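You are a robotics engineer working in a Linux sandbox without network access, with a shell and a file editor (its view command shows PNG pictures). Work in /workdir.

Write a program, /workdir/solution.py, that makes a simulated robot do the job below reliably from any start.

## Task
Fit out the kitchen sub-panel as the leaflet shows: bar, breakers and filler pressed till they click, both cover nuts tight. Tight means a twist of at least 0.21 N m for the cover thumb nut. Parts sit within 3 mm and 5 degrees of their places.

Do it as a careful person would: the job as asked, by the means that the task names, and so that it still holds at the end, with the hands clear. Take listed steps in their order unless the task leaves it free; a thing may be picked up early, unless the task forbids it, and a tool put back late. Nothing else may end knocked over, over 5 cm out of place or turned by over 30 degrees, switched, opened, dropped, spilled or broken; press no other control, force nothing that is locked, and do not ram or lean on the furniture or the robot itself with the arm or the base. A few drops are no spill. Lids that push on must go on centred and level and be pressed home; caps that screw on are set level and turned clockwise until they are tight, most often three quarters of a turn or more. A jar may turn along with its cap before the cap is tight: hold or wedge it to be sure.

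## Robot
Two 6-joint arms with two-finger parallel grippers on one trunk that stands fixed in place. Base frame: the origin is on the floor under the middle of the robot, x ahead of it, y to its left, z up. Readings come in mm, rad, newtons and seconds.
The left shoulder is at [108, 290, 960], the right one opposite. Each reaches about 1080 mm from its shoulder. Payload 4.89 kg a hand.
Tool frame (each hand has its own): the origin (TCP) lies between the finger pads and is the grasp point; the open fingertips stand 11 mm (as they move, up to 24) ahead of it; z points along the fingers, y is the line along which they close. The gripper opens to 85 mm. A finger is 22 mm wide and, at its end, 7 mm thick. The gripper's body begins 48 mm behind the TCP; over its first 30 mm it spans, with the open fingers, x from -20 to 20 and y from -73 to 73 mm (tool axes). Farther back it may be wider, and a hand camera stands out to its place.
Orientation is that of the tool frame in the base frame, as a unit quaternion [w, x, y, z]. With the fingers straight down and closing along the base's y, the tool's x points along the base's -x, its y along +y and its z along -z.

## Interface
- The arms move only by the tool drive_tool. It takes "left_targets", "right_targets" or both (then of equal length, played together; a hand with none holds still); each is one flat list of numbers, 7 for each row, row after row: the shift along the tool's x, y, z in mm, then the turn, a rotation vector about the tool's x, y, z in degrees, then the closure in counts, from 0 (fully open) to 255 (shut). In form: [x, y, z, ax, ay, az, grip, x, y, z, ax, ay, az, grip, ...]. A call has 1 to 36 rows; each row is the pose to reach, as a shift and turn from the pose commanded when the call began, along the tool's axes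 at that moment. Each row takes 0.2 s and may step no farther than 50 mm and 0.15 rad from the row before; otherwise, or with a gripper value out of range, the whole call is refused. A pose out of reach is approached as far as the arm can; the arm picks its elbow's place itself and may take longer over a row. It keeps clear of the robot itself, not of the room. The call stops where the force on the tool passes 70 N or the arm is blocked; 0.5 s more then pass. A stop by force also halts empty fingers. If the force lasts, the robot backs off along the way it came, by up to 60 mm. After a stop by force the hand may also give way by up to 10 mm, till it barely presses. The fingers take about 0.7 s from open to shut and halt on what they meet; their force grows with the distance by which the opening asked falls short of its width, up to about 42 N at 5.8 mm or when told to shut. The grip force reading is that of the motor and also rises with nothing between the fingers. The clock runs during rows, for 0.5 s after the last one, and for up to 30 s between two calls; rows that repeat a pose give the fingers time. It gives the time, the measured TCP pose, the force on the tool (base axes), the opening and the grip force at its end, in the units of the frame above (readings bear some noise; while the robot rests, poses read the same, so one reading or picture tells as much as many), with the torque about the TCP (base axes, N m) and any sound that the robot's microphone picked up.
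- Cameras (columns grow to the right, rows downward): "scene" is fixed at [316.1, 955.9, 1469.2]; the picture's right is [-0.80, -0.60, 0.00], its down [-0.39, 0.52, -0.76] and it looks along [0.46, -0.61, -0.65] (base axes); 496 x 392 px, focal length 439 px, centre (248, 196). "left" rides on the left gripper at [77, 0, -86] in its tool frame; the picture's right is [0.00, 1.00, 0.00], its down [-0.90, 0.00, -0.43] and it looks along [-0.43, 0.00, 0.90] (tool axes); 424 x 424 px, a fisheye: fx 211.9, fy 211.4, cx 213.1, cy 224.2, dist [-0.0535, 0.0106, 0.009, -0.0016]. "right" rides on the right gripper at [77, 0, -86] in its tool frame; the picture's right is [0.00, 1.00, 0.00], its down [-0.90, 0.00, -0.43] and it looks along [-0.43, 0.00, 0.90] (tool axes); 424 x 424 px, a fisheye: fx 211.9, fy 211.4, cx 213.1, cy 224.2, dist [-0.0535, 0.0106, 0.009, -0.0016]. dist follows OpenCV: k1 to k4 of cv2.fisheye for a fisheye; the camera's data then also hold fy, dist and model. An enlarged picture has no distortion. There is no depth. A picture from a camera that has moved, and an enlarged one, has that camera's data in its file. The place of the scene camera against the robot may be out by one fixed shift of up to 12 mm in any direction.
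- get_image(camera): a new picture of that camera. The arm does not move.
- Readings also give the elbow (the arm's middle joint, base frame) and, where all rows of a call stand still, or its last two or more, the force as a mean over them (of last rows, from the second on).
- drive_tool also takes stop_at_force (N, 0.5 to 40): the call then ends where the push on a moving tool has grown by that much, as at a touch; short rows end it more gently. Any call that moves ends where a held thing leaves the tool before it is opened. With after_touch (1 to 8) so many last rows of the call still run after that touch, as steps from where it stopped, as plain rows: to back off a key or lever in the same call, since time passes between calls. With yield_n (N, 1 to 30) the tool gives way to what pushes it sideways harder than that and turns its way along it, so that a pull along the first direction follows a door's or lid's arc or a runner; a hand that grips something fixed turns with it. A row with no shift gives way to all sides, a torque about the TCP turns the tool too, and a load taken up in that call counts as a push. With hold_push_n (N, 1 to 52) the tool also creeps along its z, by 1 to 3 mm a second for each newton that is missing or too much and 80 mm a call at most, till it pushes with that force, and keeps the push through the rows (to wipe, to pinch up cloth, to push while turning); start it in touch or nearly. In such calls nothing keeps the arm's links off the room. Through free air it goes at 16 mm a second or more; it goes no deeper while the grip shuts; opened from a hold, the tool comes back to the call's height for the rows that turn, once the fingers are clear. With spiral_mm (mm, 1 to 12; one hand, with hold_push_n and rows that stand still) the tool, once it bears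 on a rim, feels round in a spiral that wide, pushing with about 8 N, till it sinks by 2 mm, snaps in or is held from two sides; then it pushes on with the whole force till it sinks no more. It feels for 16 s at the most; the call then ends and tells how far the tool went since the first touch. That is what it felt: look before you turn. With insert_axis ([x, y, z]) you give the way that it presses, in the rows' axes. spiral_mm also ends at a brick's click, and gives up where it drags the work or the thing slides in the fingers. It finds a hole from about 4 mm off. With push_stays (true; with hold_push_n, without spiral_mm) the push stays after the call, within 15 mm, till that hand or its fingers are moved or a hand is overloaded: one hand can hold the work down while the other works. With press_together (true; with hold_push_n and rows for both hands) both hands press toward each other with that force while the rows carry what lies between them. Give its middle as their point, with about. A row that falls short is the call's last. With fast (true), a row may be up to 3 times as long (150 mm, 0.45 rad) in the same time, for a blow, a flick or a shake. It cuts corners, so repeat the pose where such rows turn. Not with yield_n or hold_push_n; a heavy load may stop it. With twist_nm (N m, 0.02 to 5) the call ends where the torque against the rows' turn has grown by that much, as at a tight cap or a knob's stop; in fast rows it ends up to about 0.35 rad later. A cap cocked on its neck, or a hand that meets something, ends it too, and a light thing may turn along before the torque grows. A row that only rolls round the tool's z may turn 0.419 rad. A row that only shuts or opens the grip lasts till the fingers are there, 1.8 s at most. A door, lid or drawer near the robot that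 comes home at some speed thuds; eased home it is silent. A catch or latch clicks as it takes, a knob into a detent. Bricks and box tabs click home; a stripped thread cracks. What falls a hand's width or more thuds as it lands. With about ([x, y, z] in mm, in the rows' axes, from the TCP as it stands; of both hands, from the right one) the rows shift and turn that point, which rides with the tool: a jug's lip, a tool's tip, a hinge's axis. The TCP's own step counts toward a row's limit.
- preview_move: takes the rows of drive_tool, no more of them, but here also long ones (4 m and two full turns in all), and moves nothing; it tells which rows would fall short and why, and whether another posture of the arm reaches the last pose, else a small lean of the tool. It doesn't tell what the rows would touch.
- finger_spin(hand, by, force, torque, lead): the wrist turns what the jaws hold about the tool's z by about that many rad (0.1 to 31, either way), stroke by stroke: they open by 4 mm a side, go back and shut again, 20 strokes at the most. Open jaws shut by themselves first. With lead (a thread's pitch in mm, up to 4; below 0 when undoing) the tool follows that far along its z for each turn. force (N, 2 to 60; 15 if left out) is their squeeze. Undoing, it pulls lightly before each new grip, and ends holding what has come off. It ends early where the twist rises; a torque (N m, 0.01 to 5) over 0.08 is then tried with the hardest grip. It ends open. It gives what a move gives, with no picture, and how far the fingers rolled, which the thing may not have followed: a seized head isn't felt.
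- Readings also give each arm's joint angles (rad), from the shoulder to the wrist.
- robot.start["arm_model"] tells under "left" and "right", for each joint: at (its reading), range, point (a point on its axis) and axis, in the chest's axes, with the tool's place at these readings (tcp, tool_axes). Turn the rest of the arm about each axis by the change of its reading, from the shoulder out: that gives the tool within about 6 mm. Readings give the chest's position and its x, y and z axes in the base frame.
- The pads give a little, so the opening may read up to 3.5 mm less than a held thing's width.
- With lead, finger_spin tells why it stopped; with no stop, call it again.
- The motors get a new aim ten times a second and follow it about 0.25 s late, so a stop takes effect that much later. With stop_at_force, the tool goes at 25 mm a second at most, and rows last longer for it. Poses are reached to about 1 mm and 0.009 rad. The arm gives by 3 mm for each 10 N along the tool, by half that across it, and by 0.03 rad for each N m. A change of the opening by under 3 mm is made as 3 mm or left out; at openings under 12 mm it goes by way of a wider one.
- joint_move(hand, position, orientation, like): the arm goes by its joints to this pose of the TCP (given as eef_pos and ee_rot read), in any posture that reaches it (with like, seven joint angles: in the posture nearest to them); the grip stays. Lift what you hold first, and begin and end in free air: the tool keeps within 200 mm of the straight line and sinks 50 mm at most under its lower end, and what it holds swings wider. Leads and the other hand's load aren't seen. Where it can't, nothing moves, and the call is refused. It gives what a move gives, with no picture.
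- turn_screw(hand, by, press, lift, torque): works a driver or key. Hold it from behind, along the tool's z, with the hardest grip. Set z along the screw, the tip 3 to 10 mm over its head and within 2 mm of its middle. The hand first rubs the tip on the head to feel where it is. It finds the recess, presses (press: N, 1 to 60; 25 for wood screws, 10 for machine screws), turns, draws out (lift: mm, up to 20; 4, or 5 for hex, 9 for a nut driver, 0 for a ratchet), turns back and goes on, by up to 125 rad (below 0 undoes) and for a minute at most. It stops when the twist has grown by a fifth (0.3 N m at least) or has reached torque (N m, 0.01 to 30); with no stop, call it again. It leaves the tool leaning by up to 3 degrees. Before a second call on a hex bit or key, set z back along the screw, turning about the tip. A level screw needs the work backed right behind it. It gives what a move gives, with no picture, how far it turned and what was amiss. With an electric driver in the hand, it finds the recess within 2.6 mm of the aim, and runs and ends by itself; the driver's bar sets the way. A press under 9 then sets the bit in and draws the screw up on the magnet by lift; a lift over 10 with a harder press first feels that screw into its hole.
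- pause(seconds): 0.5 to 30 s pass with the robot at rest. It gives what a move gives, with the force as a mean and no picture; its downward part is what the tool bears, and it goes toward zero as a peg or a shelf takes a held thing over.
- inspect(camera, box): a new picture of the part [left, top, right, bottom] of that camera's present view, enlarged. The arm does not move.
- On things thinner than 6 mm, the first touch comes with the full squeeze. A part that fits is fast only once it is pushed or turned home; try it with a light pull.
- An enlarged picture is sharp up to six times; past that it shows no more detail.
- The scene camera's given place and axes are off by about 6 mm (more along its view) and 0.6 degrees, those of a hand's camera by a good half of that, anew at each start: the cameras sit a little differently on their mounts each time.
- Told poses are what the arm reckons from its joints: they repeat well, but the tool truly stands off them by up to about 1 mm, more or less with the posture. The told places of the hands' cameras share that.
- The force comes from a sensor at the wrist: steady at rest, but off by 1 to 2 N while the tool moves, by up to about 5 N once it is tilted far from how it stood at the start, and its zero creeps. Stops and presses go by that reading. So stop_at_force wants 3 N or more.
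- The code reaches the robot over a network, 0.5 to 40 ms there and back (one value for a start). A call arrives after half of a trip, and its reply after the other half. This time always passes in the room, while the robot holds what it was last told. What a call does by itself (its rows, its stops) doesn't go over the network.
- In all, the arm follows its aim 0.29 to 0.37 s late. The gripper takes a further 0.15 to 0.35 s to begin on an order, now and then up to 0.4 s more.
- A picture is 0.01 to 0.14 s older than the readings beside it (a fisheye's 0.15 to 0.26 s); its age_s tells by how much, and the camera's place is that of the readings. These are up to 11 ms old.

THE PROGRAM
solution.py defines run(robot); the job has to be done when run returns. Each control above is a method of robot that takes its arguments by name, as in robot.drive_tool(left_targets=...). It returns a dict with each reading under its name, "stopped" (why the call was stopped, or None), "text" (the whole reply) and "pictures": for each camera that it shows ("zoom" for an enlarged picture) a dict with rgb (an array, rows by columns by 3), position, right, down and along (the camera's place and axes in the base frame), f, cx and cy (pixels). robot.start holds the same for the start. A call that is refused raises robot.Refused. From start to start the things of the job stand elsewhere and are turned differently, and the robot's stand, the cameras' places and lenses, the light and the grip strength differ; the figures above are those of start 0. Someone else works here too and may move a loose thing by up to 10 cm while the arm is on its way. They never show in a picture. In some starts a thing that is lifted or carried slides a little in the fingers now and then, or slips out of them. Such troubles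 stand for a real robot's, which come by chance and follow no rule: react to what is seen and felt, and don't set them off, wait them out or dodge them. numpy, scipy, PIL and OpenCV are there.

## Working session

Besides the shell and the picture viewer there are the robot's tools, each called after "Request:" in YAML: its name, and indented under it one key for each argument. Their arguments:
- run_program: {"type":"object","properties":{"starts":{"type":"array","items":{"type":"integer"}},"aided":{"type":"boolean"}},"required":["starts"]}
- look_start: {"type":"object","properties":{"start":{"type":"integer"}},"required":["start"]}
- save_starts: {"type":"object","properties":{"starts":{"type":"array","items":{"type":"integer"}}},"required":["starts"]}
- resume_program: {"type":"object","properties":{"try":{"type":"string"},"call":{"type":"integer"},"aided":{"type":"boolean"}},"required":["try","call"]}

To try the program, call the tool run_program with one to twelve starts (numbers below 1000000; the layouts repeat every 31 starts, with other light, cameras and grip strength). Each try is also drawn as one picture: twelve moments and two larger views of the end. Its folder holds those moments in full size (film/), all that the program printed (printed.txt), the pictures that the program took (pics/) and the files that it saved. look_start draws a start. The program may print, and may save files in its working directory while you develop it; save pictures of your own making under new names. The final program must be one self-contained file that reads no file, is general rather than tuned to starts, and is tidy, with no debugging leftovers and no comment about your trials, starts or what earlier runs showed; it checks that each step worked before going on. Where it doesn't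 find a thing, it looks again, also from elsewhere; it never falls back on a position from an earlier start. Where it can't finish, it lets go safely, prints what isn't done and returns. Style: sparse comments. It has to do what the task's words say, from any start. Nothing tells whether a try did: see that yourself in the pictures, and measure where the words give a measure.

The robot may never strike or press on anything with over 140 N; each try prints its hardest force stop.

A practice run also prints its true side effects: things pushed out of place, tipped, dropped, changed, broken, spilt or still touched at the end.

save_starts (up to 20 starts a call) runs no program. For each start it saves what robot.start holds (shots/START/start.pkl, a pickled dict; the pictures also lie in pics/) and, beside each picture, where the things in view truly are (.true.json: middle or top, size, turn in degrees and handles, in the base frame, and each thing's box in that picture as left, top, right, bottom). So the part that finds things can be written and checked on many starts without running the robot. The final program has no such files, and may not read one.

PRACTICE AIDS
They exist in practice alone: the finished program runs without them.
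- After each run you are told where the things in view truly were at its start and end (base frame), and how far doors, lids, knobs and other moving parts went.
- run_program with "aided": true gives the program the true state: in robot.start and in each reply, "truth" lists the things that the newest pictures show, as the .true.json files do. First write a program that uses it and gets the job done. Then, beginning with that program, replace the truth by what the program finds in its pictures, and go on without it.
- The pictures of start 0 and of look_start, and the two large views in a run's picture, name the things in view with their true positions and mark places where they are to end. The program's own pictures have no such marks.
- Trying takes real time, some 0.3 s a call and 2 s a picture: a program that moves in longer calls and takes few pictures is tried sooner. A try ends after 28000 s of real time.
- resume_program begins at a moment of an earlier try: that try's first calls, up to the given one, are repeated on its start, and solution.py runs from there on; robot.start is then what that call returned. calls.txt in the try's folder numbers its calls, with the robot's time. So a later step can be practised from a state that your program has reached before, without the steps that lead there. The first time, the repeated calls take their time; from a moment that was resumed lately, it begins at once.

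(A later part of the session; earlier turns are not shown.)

View /workdir/runs/033_start133/film.png

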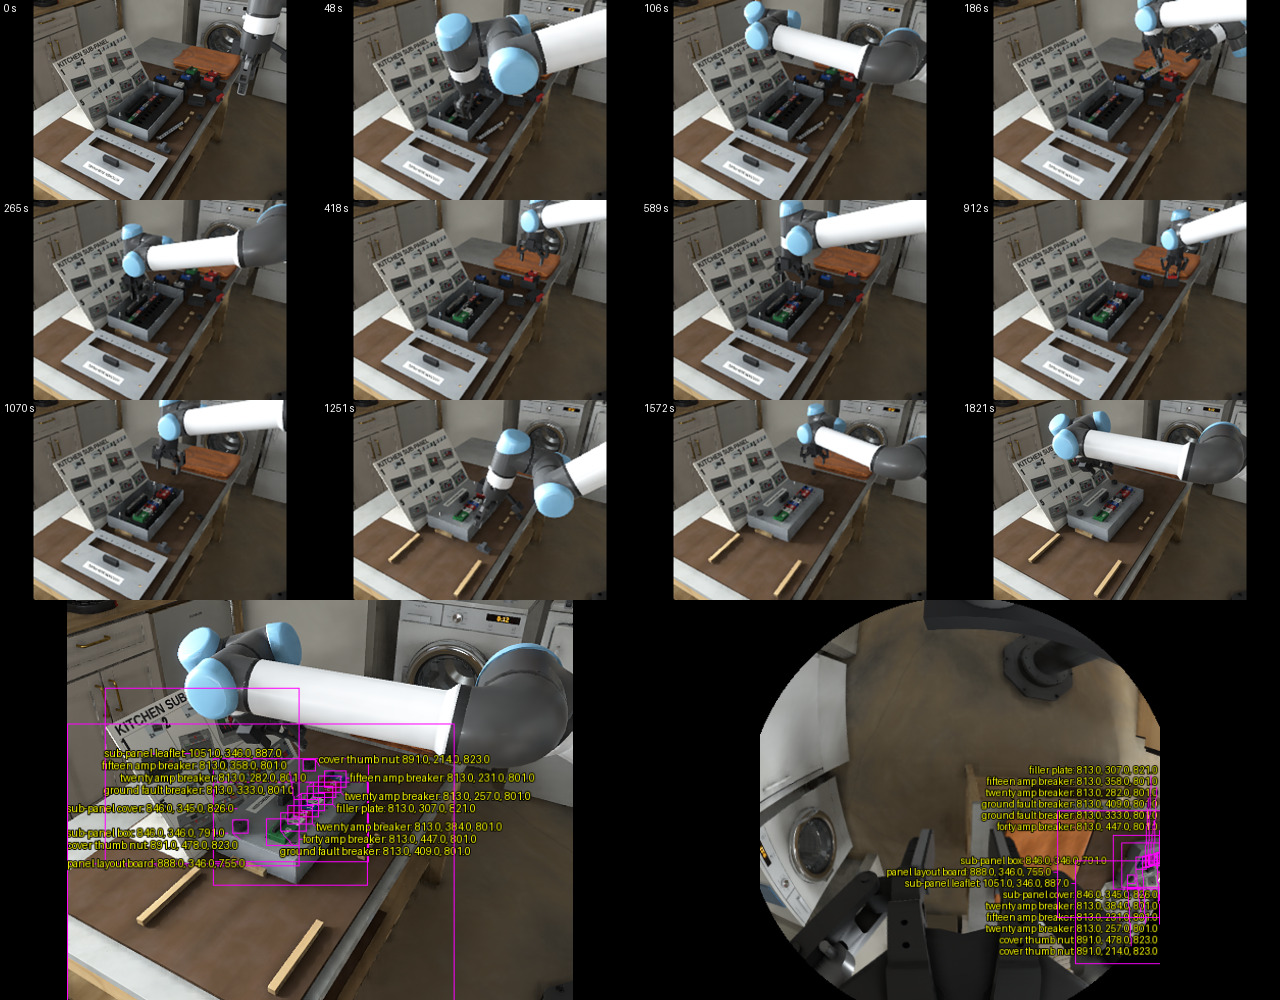

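Request:
run_program:
  starts: [134,135,136,137,138,139,140,141,142,143,144,145]

```text
start 134: the program ran to its end; ended at 1737 s after 617 calls; force stops 0; side effects: none; picture: runs/034_start134/film.png
truly, at the start (base frame, mm): sub-panel box middle [856.0, 355.0, 791.0], turned -91.0 degrees; sub-panel cover middle [814.0, 649.0, 780.0], turned -1.0 degrees; forty amp breaker middle [801.0, 1.0, 788.0], turned -91.0 degrees; ground fault breaker middle [716.0, 236.0, 766.0], turned -8.0 degrees; twenty amp breaker middle [696.0, 37.0, 788.0], turned -91.0 degrees; fifteen amp breaker middle [802.0, 76.0, 788.0], turned -91.0 degrees; ground fault breaker middle [803.0, 156.0, 788.0], turned -91.0 degrees; twenty amp breaker middle [697.0, 95.0, 788.0], turned -91.0 degrees; twenty amp breaker middle [695.0, -20.0, 788.0], turned -91.0 degrees; fifteen amp breaker middle [908.0, 139.0, 788.0], turned -91.0 degrees; neutral bar middle [679.0, 311.0, 768.0], turned 174.0 degrees; cover thumb nut middle [907.0, 64.0, 762.0], turned -91.0 degrees; filler plate middle [693.0, 492.0, 766.0], turned 170.0 degrees; cover thumb nut middle [1005.0, 92.0, 762.0], turned -32.0 degrees; folded orange t-shirt middle [804.0, -231.0, 774.0], turned -89.0 degrees
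truly, at the end (base frame, mm): sub-panel box middle [856.0, 355.0, 791.0], turned -91.0 degrees; sub-panel cover middle [857.0, 355.0, 826.0], turned -91.0 degrees; forty amp breaker middle [825.0, 457.0, 801.0], turned -91.0 degrees; ground fault breaker middle [823.0, 343.0, 801.0], turned -91.0 degrees; twenty amp breaker middle [822.0, 292.0, 801.0], turned -91.0 degrees; fifteen amp breaker middle [824.0, 368.0, 801.0], turned -91.0 degrees; ground fault breaker middle [824.0, 419.0, 801.0], turned -91.0 degrees; twenty amp breaker middle [824.0, 393.0, 801.0], turned -91.0 degrees; twenty amp breaker middle [822.0, 266.0, 801.0], turned -91.0 degrees; fifteen amp breaker middle [822.0, 241.0, 801.0], turned -91.0 degrees; neutral bar middle [914.0, 354.0, 786.0], turned 89.0 degrees; cover thumb nut middle [903.0, 486.0, 823.0], turned -42.0 degrees; filler plate middle [823.0, 317.0, 821.0], turned -91.0 degrees; cover thumb nut middle [899.0, 222.0, 823.0], turned -81.0 degrees; panel layout board middle [899.0, 354.0, 755.0], turned -91.0 degrees; sub-panel leaflet middle [1062.0, 352.0, 887.0], turned -91.0 degrees

start 135: the program ran to its end; ended at 1667 s after 588 calls; force stops 0; side effects: none; picture: runs/034_start135/film.png
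truly, at the start (base frame, mm): sub-panel box middle [850.0, 380.0, 791.0], turned -90.0 degrees; sub-panel cover middle [805.0, 673.0, 780.0], turned 0.0 degrees; forty amp breaker middle [798.0, 25.0, 788.0], turned -90.0 degrees; ground fault breaker middle [672.0, 197.0, 766.0], turned -74.0 degrees; twenty amp breaker middle [694.0, 53.0, 766.0], turned 100.0 degrees; fifteen amp breaker middle [799.0, 100.0, 788.0], turned -90.0 degrees; ground fault breaker middle [799.0, 180.0, 788.0], turned -90.0 degrees; twenty amp breaker middle [694.0, 118.0, 788.0], turned -90.0 degrees; twenty amp breaker middle [693.0, 3.0, 788.0], turned -90.0 degrees; fifteen amp breaker middle [904.0, 164.0, 788.0], turned -90.0 degrees; neutral bar middle [667.0, 375.0, 767.0], turned -136.0 degrees; cover thumb nut middle [904.0, 89.0, 762.0], turned -90.0 degrees; filler plate middle [649.0, 454.0, 766.0], turned 152.0 degrees; cover thumb nut middle [903.0, 24.0, 762.0], turned -90.0 degrees; folded orange t-shirt middle [804.0, -231.0, 774.0], turned -89.0 degrees
truly, at the end (base frame, mm): sub-panel box middle [850.0, 380.0, 791.0], turned -90.0 degrees; sub-panel cover middle [851.0, 379.0, 826.0], turned -90.0 degrees; forty amp breaker middle [818.0, 481.0, 801.0], turned -90.0 degrees; ground fault breaker middle [817.0, 367.0, 801.0], turned -91.0 degrees; twenty amp breaker middle [817.0, 291.0, 801.0], turned -91.0 degrees; fifteen amp breaker middle [818.0, 393.0, 801.0], turned -90.0 degrees; ground fault breaker middle [818.0, 443.0, 801.0], turned -91.0 degrees; twenty amp breaker middle [818.0, 418.0, 801.0], turned -91.0 degrees; twenty amp breaker middle [817.0, 316.0, 801.0], turned -90.0 degrees; fifteen amp breaker middle [817.0, 266.0, 801.0], turned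 -91.0 degrees; neutral bar middle [908.0, 379.0, 786.0], turned -90.0 degrees; cover thumb nut middle [896.0, 511.0, 823.0], turned -94.0 degrees; filler plate middle [818.0, 341.0, 821.0], turned -90.0 degrees; cover thumb nut middle [895.0, 247.0, 823.0], turned -68.0 degrees; panel layout board middle [893.0, 380.0, 755.0], turned -90.0 degrees; sub-panel leaflet middle [1056.0, 379.0, 887.0], turned -90.0 degrees

start 136: the program ran to its end; ended at 1884 s after 690 calls; force stops 0; side effects: none; picture: runs/034_start136/film.png
truly, at the start (base frame, mm): sub-panel box middle [857.0, 357.0, 791.0], turned -89.0 degrees; sub-panel cover middle [805.0, 649.0, 780.0], turned 1.0 degrees; forty amp breaker middle [813.0, 1.0, 788.0], turned -89.0 degrees; ground fault breaker middle [665.0, 161.0, 766.0], turned 170.0 degrees; twenty amp breaker middle [707.0, 34.0, 788.0], turned -89.0 degrees; fifteen amp breaker middle [704.0, 102.0, 766.0], turned 127.0 degrees; ground fault breaker middle [810.0, 156.0, 788.0], turned -89.0 degrees; twenty amp breaker middle [712.0, 215.0, 766.0], turned -3.0 degrees; twenty amp breaker middle [708.0, -23.0, 788.0], turned -89.0 degrees; fifteen amp breaker middle [915.0, 143.0, 788.0], turned -89.0 degrees; neutral bar middle [673.0, 378.0, 767.0], turned 119.0 degrees; cover thumb nut middle [917.0, 68.0, 762.0], turned -89.0 degrees; filler plate middle [673.0, 500.0, 766.0], turned -111.0 degrees; cover thumb nut middle [918.0, 3.0, 762.0], turned -89.0 degrees; folded orange t-shirt middle [804.0, -231.0, 774.0], turned -89.0 degrees; folded orange t-shirt middle [813.0, -229.0, 754.0], turned -91.0 degrees
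truly, at the end (base frame, mm): sub-panel box middle [857.0, 357.0, 791.0], turned -89.0 degrees; sub-panel cover middle [858.0, 356.0, 826.0], turned -89.0 degrees; forty amp breaker middle [822.0, 458.0, 801.0], turned -89.0 degrees; ground fault breaker middle [824.0, 343.0, 801.0], turned -89.0 degrees; twenty amp breaker middle [825.0, 293.0, 801.0], turned -89.0 degrees; fifteen amp breaker middle [826.0, 242.0, 801.0], turned -89.0 degrees; ground fault breaker middle [823.0, 419.0, 801.0], turned -89.0 degrees; twenty amp breaker middle [825.0, 267.0, 801.0], turned -89.0 degrees; twenty amp breaker middle [823.0, 394.0, 801.0], turned -89.0 degrees; fifteen amp breaker middle [824.0, 369.0, 801.0], turned -89.0 degrees; neutral bar middle [915.0, 358.0, 786.0], turned -89.0 degrees; cover thumb nut middle [900.0, 489.0, 823.0], turned -35.0 degrees; filler plate middle [826.0, 317.0, 821.0], turned -89.0 degrees; cover thumb nut middle [904.0, 225.0, 823.0], turned -85.0 degrees; panel layout board middle [899.0, 357.0, 755.0], turned -89.0 degrees; sub-panel leaflet middle [1063.0, 360.0, 887.0], turned -89.0 degrees
1150 s: the fingers did not close on the part

start 137: the program ran to its end; ended at 1776 s after 659 calls; force stops 0; side effects: none; picture: runs/034_start137/film.png
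truly, at the start (base frame, mm): sub-panel box middle [894.0, 359.0, 791.0], turned -90.0 degrees; sub-panel cover middle [847.0, 652.0, 780.0], turned 0.0 degrees; forty amp breaker middle [844.0, 4.0, 788.0], turned -90.0 degrees; ground fault breaker middle [738.0, 195.0, 766.0], turned 38.0 degrees; twenty amp breaker middle [739.0, 39.0, 788.0], turned -90.0 degrees; fifteen amp breaker middle [844.0, 79.0, 788.0], turned -90.0 degrees; ground fault breaker middle [844.0, 159.0, 788.0], turned -90.0 degrees; twenty amp breaker middle [712.0, 89.0, 766.0], turned -89.0 degrees; twenty amp breaker middle [739.0, -18.0, 788.0], turned -90.0 degrees; fifteen amp breaker middle [949.0, 144.0, 788.0], turned -90.0 degrees; neutral bar middle [754.0, 322.0, 760.0], turned -102.0 degrees; cover thumb nut middle [949.0, 69.0, 762.0], turned -90.0 degrees; filler plate middle [716.0, 467.0, 766.0], turned 144.0 degrees; cover thumb nut middle [949.0, 4.0, 762.0], turned -90.0 degrees; panel layout board middle [937.0, 359.0, 755.0], turned -90.0 degrees
truly, at the end (base frame, mm): sub-panel box middle [895.0, 359.0, 791.0], turned -90.0 degrees; sub-panel cover middle [896.0, 359.0, 826.0], turned -90.0 degrees; forty amp breaker middle [862.0, 461.0, 801.0], turned -90.0 degrees; ground fault breaker middle [862.0, 346.0, 801.0], turned -90.0 degrees; twenty amp breaker middle [862.0, 397.0, 801.0], turned -90.0 degrees; fifteen amp breaker middle [862.0, 372.0, 801.0], turned -90.0 degrees; ground fault breaker middle [862.0, 422.0, 801.0], turned -90.0 degrees; twenty amp breaker middle [861.0, 270.0, 801.0], turned -90.0 degrees; twenty amp breaker middle [861.0, 295.0, 801.0], turned -90.0 degrees; fifteen amp breaker middle [861.0, 245.0, 801.0], turned -90.0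 degrees; neutral bar middle [953.0, 359.0, 786.0], turned 90.0 degrees; cover thumb nut middle [939.0, 227.0, 823.0], turned -59.0 degrees; filler plate middle [863.0, 321.0, 821.0], turned -90.0 degrees; cover thumb nut middle [940.0, 491.0, 823.0], turned -89.0 degrees; panel layout board middle [937.0, 359.0, 755.0], turned -90.0 degrees; sub-panel leaflet middle [1100.0, 359.0, 887.0], turned -90.0 degrees
1157 s: the nut has moved

start 138: the program ran to its end; ended at 1746 s after 647 calls; force stops 0; side effects: none; picture: runs/034_start138/film.png
truly, at the start (base frame, mm): sub-panel box middle [896.0, 346.0, 791.0], turned -90.0 degrees; sub-panel cover middle [849.0, 639.0, 780.0], turned 0.0 degrees; forty amp breaker middle [845.0, -9.0, 788.0], turned -90.0 degrees; ground fault breaker middle [752.0, 139.0, 766.0], turned -93.0 degrees; twenty amp breaker middle [745.0, 30.0, 766.0], turned -81.0 degrees; fifteen amp breaker middle [846.0, 66.0, 788.0], turned -90.0 degrees; ground fault breaker middle [766.0, 223.0, 766.0], turned 164.0 degrees; twenty amp breaker middle [741.0, 83.0, 788.0], turned -90.0 degrees; twenty amp breaker middle [740.0, -32.0, 788.0], turned -90.0 degrees; fifteen amp breaker middle [951.0, 131.0, 788.0], turned -90.0 degrees; neutral bar middle [692.0, 306.0, 760.0], turned -78.0 degrees; cover thumb nut middle [951.0, 56.0, 762.0], turned -90.0 degrees; filler plate middle [709.0, 480.0, 766.0], turned -113.0 degrees; cover thumb nut middle [674.0, 152.0, 762.0], turned 138.0 degrees
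truly, at the end (base frame, mm): sub-panel box middle [896.0, 346.0, 791.0], turned -90.0 degrees; sub-panel cover middle [897.0, 345.0, 826.0], turned -90.0 degrees; forty amp breaker middle [863.0, 447.0, 801.0], turned -90.0 degrees; ground fault breaker middle [863.0, 409.0, 801.0], turned -90.0 degrees; twenty amp breaker middle [863.0, 257.0, 801.0], turned -90.0 degrees; fifteen amp breaker middle [863.0, 358.0, 801.0], turned -90.0 degrees; ground fault breaker middle [863.0, 333.0, 801.0], turned -90.0 degrees; twenty amp breaker middle [863.0, 282.0, 801.0], turned -90.0 degrees; twenty amp breaker middle [863.0, 384.0, 801.0], turned -90.0 degrees; fifteen amp breaker middle [863.0, 231.0, 801.0], turned -90.0 degrees; neutral bar middle [954.0, 345.0, 786.0], turned 90.0 degrees; cover thumb nut middle [941.0, 213.0, 823.0], turned -67.0 degrees; filler plate middle [864.0, 307.0, 821.0], turned -90.0 degrees; cover thumb nut middle [941.0, 477.0, 823.0], turned 120.0 degrees; panel layout board middle [938.0, 346.0, 755.0], turned -90.0 degrees; sub-panel leaflet middle [1101.0, 346.0, 887.0], turned -90.0 degrees

start 139: the program ran to its end; ended at 1792 s after 629 calls; force stops 0; side effects: none; picture: runs/034_start139/film.png
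truly, at the start (base frame, mm): sub-panel box middle [850.0, 360.0, 791.0], turned -91.0 degrees; sub-panel cover middle [810.0, 654.0, 780.0], turned -1.0 degrees; forty amp breaker middle [793.0, 6.0, 788.0], turned -91.0 degrees; ground fault breaker middle [694.0, 190.0, 766.0], turned -96.0 degrees; twenty amp breaker middle [687.0, 38.0, 766.0], turned 80.0 degrees; fifteen amp breaker middle [795.0, 81.0, 788.0], turned -91.0 degrees; ground fault breaker middle [796.0, 161.0, 788.0], turned -91.0 degrees; twenty amp breaker middle [690.0, 101.0, 788.0], turned -91.0 degrees; twenty amp breaker middle [688.0, -14.0, 788.0], turned -91.0 degrees; fifteen amp breaker middle [901.0, 144.0, 788.0], turned -91.0 degrees; neutral bar middle [695.0, 429.0, 760.0], turned -68.0 degrees; cover thumb nut middle [899.0, 69.0, 762.0], turned -91.0 degrees; filler plate middle [689.0, 524.0, 769.0], turned -91.0 degrees; cover thumb nut middle [898.0, 4.0, 762.0], turned -91.0 degrees; panel layout board middle [893.0, 359.0, 755.0], turned -91.0 degrees; folded orange t-shirt middle [804.0, -231.0, 774.0], turned -89.0 degrees
truly, at the end (base frame, mm): sub-panel box middle [850.0, 360.0, 791.0], turned -91.0 degrees; sub-panel cover middle [851.0, 360.0, 826.0], turned -91.0 degrees; forty amp breaker middle [820.0, 463.0, 801.0], turned -91.0 degrees; ground fault breaker middle [817.0, 348.0, 801.0], turned -91.0 degrees; twenty amp breaker middle [815.0, 272.0, 801.0], turned -91.0 degrees; fifteen amp breaker middle [818.0, 374.0, 801.0], turned -91.0 degrees; ground fault breaker middle [819.0, 424.0, 801.0], turned -91.0 degrees; twenty amp breaker middle [818.0, 399.0, 801.0], turned -91.0 degrees; twenty amp breaker middle [816.0, 297.0, 801.0], turned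 -91.0 degrees; fifteen amp breaker middle [815.0, 247.0, 801.0], turned -92.0 degrees; neutral bar middle [908.0, 359.0, 786.0], turned 89.0 degrees; cover thumb nut middle [898.0, 491.0, 823.0], turned -81.0 degrees; filler plate middle [817.0, 323.0, 821.0], turned -91.0 degrees; cover thumb nut middle [892.0, 227.0, 823.0], turned -72.0 degrees; panel layout board middle [893.0, 359.0, 755.0], turned -91.0 degrees; sub-panel leaflet middle [1056.0, 356.0, 887.0], turned -91.0 degrees
601 s: a part slipped out of the left hand
679 s: the fingers met something on their way

start 140: the program ran to its end; ended at 2273 s after 890 calls; force stops 0; side effects: none; picture: runs/034_start140/film.png
truly, at the start (base frame, mm): sub-panel box middle [846.0, 346.0, 791.0], turned -90.0 degrees; sub-panel cover middle [799.0, 639.0, 780.0], turned 0.0 degrees; forty amp breaker middle [795.0, -9.0, 788.0], turned -90.0 degrees; ground fault breaker middle [709.0, 215.0, 766.0], turned 2.0 degrees; twenty amp breaker middle [647.0, 20.0, 766.0], turned -61.0 degrees; fifteen amp breaker middle [796.0, 66.0, 788.0], turned -90.0 degrees; ground fault breaker middle [651.0, 165.0, 766.0], turned 174.0 degrees; twenty amp breaker middle [724.0, 86.0, 766.0], turned 172.0 degrees; twenty amp breaker middle [690.0, -32.0, 788.0], turned -90.0 degrees; fifteen amp breaker middle [901.0, 131.0, 788.0], turned -90.0 degrees; neutral bar middle [650.0, 366.0, 760.0], turned 93.0 degrees; cover thumb nut middle [901.0, 56.0, 762.0], turned -90.0 degrees; filler plate middle [703.0, 354.0, 766.0], turned -117.0 degrees; cover thumb nut middle [900.0, -9.0, 762.0], turned -90.0 degrees; folded orange t-shirt middle [804.0, -231.0, 774.0], turned -89.0 degrees;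 folded orange t-shirt middle [813.0, -229.0, 754.0], turned -91.0 degrees
truly, at the end (base frame, mm): sub-panel box middle [846.0, 345.0, 791.0], turned -90.0 degrees; sub-panel cover middle [847.0, 345.0, 826.0], turned -90.0 degrees; forty amp breaker middle [813.0, 447.0, 801.0], turned -90.0 degrees; ground fault breaker middle [813.0, 409.0, 801.0], turned -90.0 degrees; twenty amp breaker middle [812.0, 257.0, 801.0], turned -90.0 degrees; fifteen amp breaker middle [813.0, 358.0, 801.0], turned -90.0 degrees; ground fault breaker middle [813.0, 333.0, 801.0], turned -90.0 degrees; twenty amp breaker middle [812.0, 282.0, 801.0], turned -90.0 degrees; twenty amp breaker middle [813.0, 384.0, 801.0], turned -90.0 degrees; fifteen amp breaker middle [812.0, 231.0, 801.0], turned -90.0 degrees; neutral bar middle [904.0, 345.0, 786.0], turned 90.0 degrees; cover thumb nut middle [891.0, 477.0, 823.0], turned -119.0 degrees; filler plate middle [814.0, 307.0, 821.0], turned 90.0 degrees; cover thumb nut middle [890.0, 213.0, 823.0], turned -27.0 degrees; sub-panel leaflet middle [1052.0, 346.0, 887.0], turned -90.0 degrees; panel layout board middle [888.0, 346.0, 755.0], turned -90.0 degrees
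854 s: a part slipped out of the left hand
1185 s: the 15 did not go into its seat
1418 s: a part slipped out of the left hand
1549 s: a part slipped out of the left hand
1981 s: a part slipped out of the left hand

start 141: the program ran to its end; ended at 1647 s after 596 calls; force stops 0; side effects: none; picture: runs/034_start141/film.png
truly, at the start (base frame, mm): sub-panel box middle [857.0, 363.0, 791.0], turned -88.0 degrees; sub-panel cover middle [801.0, 654.0, 780.0], turned 2.0 degrees; forty amp breaker middle [818.0, 6.0, 788.0], turned -88.0 degrees; ground fault breaker middle [678.0, 208.0, 766.0], turned 17.0 degrees; twenty amp breaker middle [712.0, 38.0, 788.0], turned -88.0 degrees; fifteen amp breaker middle [816.0, 81.0, 788.0], turned -88.0 degrees; ground fault breaker middle [814.0, 161.0, 788.0], turned -88.0 degrees; twenty amp breaker middle [710.0, 96.0, 788.0], turned -88.0 degrees; twenty amp breaker middle [691.0, -13.0, 766.0], turned -101.0 degrees; fifteen amp breaker middle [919.0, 150.0, 788.0], turned -88.0 degrees; neutral bar middle [671.0, 408.0, 764.0], turned -95.0 degrees; cover thumb nut middle [921.0, 75.0, 762.0], turned -88.0 degrees; filler plate middle [688.0, 518.0, 769.0], turned -88.0 degrees; cover thumb nut middle [923.0, 10.0, 762.0], turned -88.0 degrees; folded orange t-shirt middle [804.0, -231.0, 774.0], turned -89.0 degrees; folded orange t-shirt middle [813.0, -229.0, 754.0], turned -91.0 degrees
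truly, at the end (base frame, mm): sub-panel box middle [857.0, 363.0, 791.0], turned -88.0 degrees; sub-panel cover middle [858.0, 363.0, 826.0], turned -88.0 degrees; forty amp breaker middle [821.0, 463.0, 801.0], turned -88.0 degrees; ground fault breaker middle [825.0, 349.0, 801.0], turned -88.0 degrees; twenty amp breaker middle [823.0, 400.0, 801.0], turned -88.0 degrees; fifteen amp breaker middle [824.0, 374.0, 801.0], turned -88.0 degrees; ground fault breaker middle [822.0, 425.0, 801.0], turned -88.0 degrees; twenty amp breaker middle [827.0, 298.0, 801.0], turned -89.0 degrees; twenty amp breaker middle [827.0, 273.0, 801.0], turned -88.0 degrees; fifteen amp breaker middle [828.0, 248.0, 801.0], turned -89.0 degrees; neutral bar middle [915.0, 365.0, 786.0], turned 92.0 degrees; cover thumb nut middle [907.0, 232.0, 823.0], turned -23.0 degrees; filler plate middle [827.0, 323.0, 821.0], turned 92.0 degrees; cover thumb nut middle [898.0, 496.0, 823.0], turned -89.0 degrees; panel layout board middle [900.0, 364.0, 755.0], turned -88.0 degrees; sub-panel leaflet middle [1063.0, 369.0, 887.0], turned -88.0 degrees

start 142: the program ran to its end; ended at 1716 s after 620 calls; force stops 0; side effects: none; picture: runs/034_start142/film.png
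truly, at the start (base frame, mm): sub-panel box middle [858.0, 361.0, 791.0], turned -89.0 degrees; sub-panel cover middle [808.0, 653.0, 780.0], turned 1.0 degrees; forty amp breaker middle [811.0, 5.0, 788.0], turned -89.0 degrees; ground fault breaker middle [681.0, 164.0, 766.0], turned 158.0 degrees; twenty amp breaker middle [706.0, 39.0, 788.0], turned -89.0 degrees; fifteen amp breaker middle [810.0, 80.0, 788.0], turned -89.0 degrees; ground fault breaker middle [810.0, 160.0, 788.0], turned -89.0 degrees; twenty amp breaker middle [705.0, 97.0, 788.0], turned -89.0 degrees; twenty amp breaker middle [706.0, -18.0, 788.0], turned -89.0 degrees; fifteen amp breaker middle [915.0, 146.0, 788.0], turned -89.0 degrees; neutral bar middle [680.0, 303.0, 765.0], turned -8.0 degrees; cover thumb nut middle [916.0, 71.0, 762.0], turned -89.0 degrees; filler plate middle [718.0, 465.0, 766.0], turned 134.0 degrees; cover thumb nut middle [916.0, 6.0, 762.0], turned -89.0 degrees; folded orange t-shirt middle [804.0, -231.0, 774.0], turned -89.0 degrees; folded orange t-shirt middle [813.0, -229.0, 754.0], turned -91.0 degrees
truly, at the end (base frame, mm): sub-panel box middle [858.0, 361.0, 791.0], turned -90.0 degrees; sub-panel cover middle [859.0, 360.0, 826.0], turned -90.0 degrees; forty amp breaker middle [824.0, 462.0, 801.0], turned -89.0 degrees; ground fault breaker middle [825.0, 348.0, 801.0], turned -90.0 degrees; twenty amp breaker middle [826.0, 297.0, 801.0], turned -90.0 degrees; fifteen amp breaker middle [825.0, 373.0, 801.0], turned -90.0 degrees; ground fault breaker middle [824.0, 424.0, 801.0], turned -90.0 degrees; twenty amp breaker middle [826.0, 272.0, 801.0], turned -90.0 degrees; twenty amp breaker middle [825.0, 399.0, 801.0], turned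 -90.0 degrees; fifteen amp breaker middle [826.0, 246.0, 801.0], turned -89.0 degrees; neutral bar middle [916.0, 361.0, 786.0], turned 91.0 degrees; cover thumb nut middle [902.0, 493.0, 823.0], turned -96.0 degrees; filler plate middle [826.0, 322.0, 821.0], turned -90.0 degrees; cover thumb nut middle [904.0, 229.0, 823.0], turned -76.0 degrees; panel layout board middle [900.0, 361.0, 755.0], turned -89.0 degrees; sub-panel leaflet middle [1064.0, 363.0, 887.0], turned -89.0 degrees

start 143: the program ran to its end; ended at 1951 s after 708 calls; force stops 0; side effects: none; picture: runs/034_start143/film.png
truly, at the start (base frame, mm): sub-panel box middle [845.0, 346.0, 791.0], turned -90.0 degrees; sub-panel cover middle [799.0, 639.0, 780.0], turned 0.0 degrees; forty amp breaker middle [795.0, -9.0, 788.0], turned -90.0 degrees; ground fault breaker middle [690.0, 141.0, 788.0], turned -90.0 degrees; twenty amp breaker middle [645.0, 56.0, 766.0], turned 113.0 degrees; fifteen amp breaker middle [795.0, 66.0, 788.0], turned -90.0 degrees; ground fault breaker middle [795.0, 146.0, 788.0], turned -90.0 degrees; twenty amp breaker middle [651.0, 219.0, 766.0], turned -107.0 degrees; twenty amp breaker middle [690.0, -32.0, 788.0], turned -90.0 degrees; fifteen amp breaker middle [900.0, 131.0, 788.0], turned -90.0 degrees; neutral bar middle [694.0, 340.0, 760.0], turned 88.0 degrees; cover thumb nut middle [900.0, 56.0, 762.0], turned -90.0 degrees; filler plate middle [704.0, 491.0, 766.0], turned 145.0 degrees; cover thumb nut middle [999.0, 8.0, 762.0], turned -7.0 degrees
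truly, at the end (base frame, mm): sub-panel box middle [846.0, 346.0, 791.0], turned -90.0 degrees; sub-panel cover middle [847.0, 346.0, 826.0], turned -90.0 degrees; forty amp breaker middle [813.0, 448.0, 801.0], turned -90.0 degrees; ground fault breaker middle [813.0, 410.0, 801.0], turned -90.0 degrees; twenty amp breaker middle [813.0, 257.0, 801.0], turned -90.0 degrees; fifteen amp breaker middle [813.0, 359.0, 801.0], turned -90.0 degrees; ground fault breaker middle [813.0, 333.0, 801.0], turned -90.0 degrees; twenty amp breaker middle [813.0, 283.0, 801.0], turned -90.0 degrees; twenty amp breaker middle [813.0, 384.0, 801.0], turned -90.0 degrees; fifteen amp breaker middle [813.0, 232.0, 801.0], turned -90.0 degrees; neutral bar middle [904.0, 346.0, 786.0], turned 90.0 degrees; cover thumb nut middle [891.0, 478.0, 823.0], turned 96.0 degrees; filler plate middle [814.0, 308.0, 821.0], turned -90.0 degrees; cover thumb nut middle [891.0, 214.0, 823.0], turned 3.0 degrees; sub-panel leaflet middle [1051.0, 346.0, 887.0], turned -90.0 degrees; panel layout board middle [888.0, 346.0, 755.0], turned -90.0 degrees
650 s: a part slipped out of the left hand
909 s: a part slipped out of the left hand

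start 144: the program ran to its end; ended at 1853 s after 671 calls; force stops 0; side effects: none; picture: runs/034_start144/film.png
truly, at the start (base frame, mm): sub-panel box middle [900.0, 362.0, 791.0], turned -91.0 degrees; sub-panel cover middle [859.0, 656.0, 780.0], turned -1.0 degrees; forty amp breaker middle [844.0, 8.0, 788.0], turned -91.0 degrees; ground fault breaker middle [722.0, 208.0, 766.0], turned 130.0 degrees; twenty amp breaker middle [740.0, 45.0, 788.0], turned -91.0 degrees; fifteen amp breaker middle [845.0, 83.0, 788.0], turned -91.0 degrees; ground fault breaker middle [847.0, 163.0, 788.0], turned -91.0 degrees; twenty amp breaker middle [741.0, 103.0, 788.0], turned -91.0 degrees; twenty amp breaker middle [738.0, -12.0, 788.0], turned -91.0 degrees; fifteen amp breaker middle [951.0, 146.0, 788.0], turned -91.0 degrees; neutral bar middle [719.0, 336.0, 767.0], turned 132.0 degrees; cover thumb nut middle [950.0, 71.0, 762.0], turned -91.0 degrees; filler plate middle [713.0, 449.0, 766.0], turned -147.0 degrees; cover thumb nut middle [949.0, 6.0, 762.0], turned -91.0 degrees
truly, at the end (base frame, mm): sub-panel box middle [900.0, 362.0, 791.0], turned -91.0 degrees; sub-panel cover middle [901.0, 363.0, 826.0], turned -91.0 degrees; forty amp breaker middle [869.0, 465.0, 801.0], turned -91.0 degrees; ground fault breaker middle [867.0, 350.0, 801.0], turned -91.0 degrees; twenty amp breaker middle [868.0, 401.0, 801.0], turned -91.0 degrees; fifteen amp breaker middle [868.0, 376.0, 801.0], turned -91.0 degrees; ground fault breaker middle [869.0, 426.0, 801.0], turned -91.0 degrees; twenty amp breaker middle [866.0, 274.0, 801.0], turned -91.0 degrees; twenty amp breaker middle [866.0, 299.0, 801.0], turned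 -91.0 degrees; fifteen amp breaker middle [865.0, 249.0, 801.0], turned -91.0 degrees; neutral bar middle [958.0, 361.0, 786.0], turned 89.0 degrees; cover thumb nut middle [943.0, 229.0, 823.0], turned -112.0 degrees; filler plate middle [868.0, 325.0, 821.0], turned -91.0 degrees; cover thumb nut middle [948.0, 493.0, 823.0], turned -120.0 degrees; panel layout board middle [943.0, 362.0, 755.0], turned -91.0 degrees; sub-panel leaflet middle [1107.0, 358.0, 887.0], turned -91.0 degrees
332 s: a part slipped out of the left hand

start 145: the program ran to its end; ended at 1859 s after 695 calls; force stops 0; side effects: none; picture: runs/034_start145/film.png
truly, at the start (base frame, mm): sub-panel box middle [845.0, 346.0, 791.0], turned -90.0 degrees; sub-panel cover middle [799.0, 639.0, 780.0], turned 0.0 degrees; forty amp breaker middle [666.0, 200.0, 779.0], turned 104.0 degrees; ground fault breaker middle [624.0, 303.0, 766.0], turned 175.0 degrees; twenty amp breaker middle [653.0, 16.0, 766.0], turned 61.0 degrees; fifteen amp breaker middle [795.0, 66.0, 788.0], turned -90.0 degrees; ground fault breaker middle [795.0, 146.0, 788.0], turned -90.0 degrees; twenty amp breaker middle [701.0, 114.0, 766.0], turned 106.0 degrees; twenty amp breaker middle [690.0, -32.0, 788.0], turned -90.0 degrees; fifteen amp breaker middle [900.0, 131.0, 788.0], turned -90.0 degrees; neutral bar middle [675.0, 316.0, 772.0], turned -90.0 degrees; cover thumb nut middle [900.0, 56.0, 762.0], turned -90.0 degrees; filler plate middle [711.0, 493.0, 766.0], turned 179.0 degrees; cover thumb nut middle [900.0, -9.0, 762.0], turned -90.0 degrees; folded orange t-shirt middle [804.0, -231.0, 774.0], turned -89.0 degrees; folded orange t-shirt middle [813.0, -228.0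, 754.0], turned -91.0 degrees
truly, at the end (base frame, mm): sub-panel box middle [846.0, 346.0, 791.0], turned -90.0 degrees; sub-panel cover middle [847.0, 346.0, 826.0], turned -90.0 degrees; forty amp breaker middle [813.0, 448.0, 801.0], turned -90.0 degrees; ground fault breaker middle [813.0, 333.0, 801.0], turned -90.0 degrees; twenty amp breaker middle [813.0, 257.0, 801.0], turned -90.0 degrees; fifteen amp breaker middle [813.0, 359.0, 801.0], turned -90.0 degrees; ground fault breaker middle [813.0, 410.0, 801.0], turned -90.0 degrees; twenty amp breaker middle [813.0, 283.0, 801.0], turned -90.0 degrees; twenty amp breaker middle [813.0, 384.0, 801.0], turned -90.0 degrees; fifteen amp breaker middle [813.0, 232.0, 801.0], turned -90.0 degrees; neutral bar middle [904.0, 346.0, 786.0], turned 90.0 degrees; cover thumb nut middle [891.0, 478.0, 823.0], turned -118.0 degrees; filler plate middle [814.0, 308.0, 821.0], turned -90.0 degrees; cover thumb nut middle [891.0, 214.0, 823.0], turned 147.0 degrees; sub-panel leaflet middle [1051.0, 346.0, 887.0], turned -90.0 degrees; panel layout board middle [888.0, 346.0, 755.0], turned -90.0 degrees
486 s: a part slipped out of the left hand
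```

```bash
cd /workdir && cmp solution.py clean_v1.py && echo same && wc -l solution.py && python3 -m py_compile solution.py && grep -nE "open\(|np\.load|pickle|imread|truth|meddle|imwrite|\.save\(" solution.py; ls; ls tries 2>/dev/null | tail -5
```

```text
same
2150 solution.py
__pycache__
clean_v1.py
pics
runs
shots
solution.py
src
src_ctx5
src_ctx6
src_ctx7
src_ctx8
src_ctx9
start0
tmp
```

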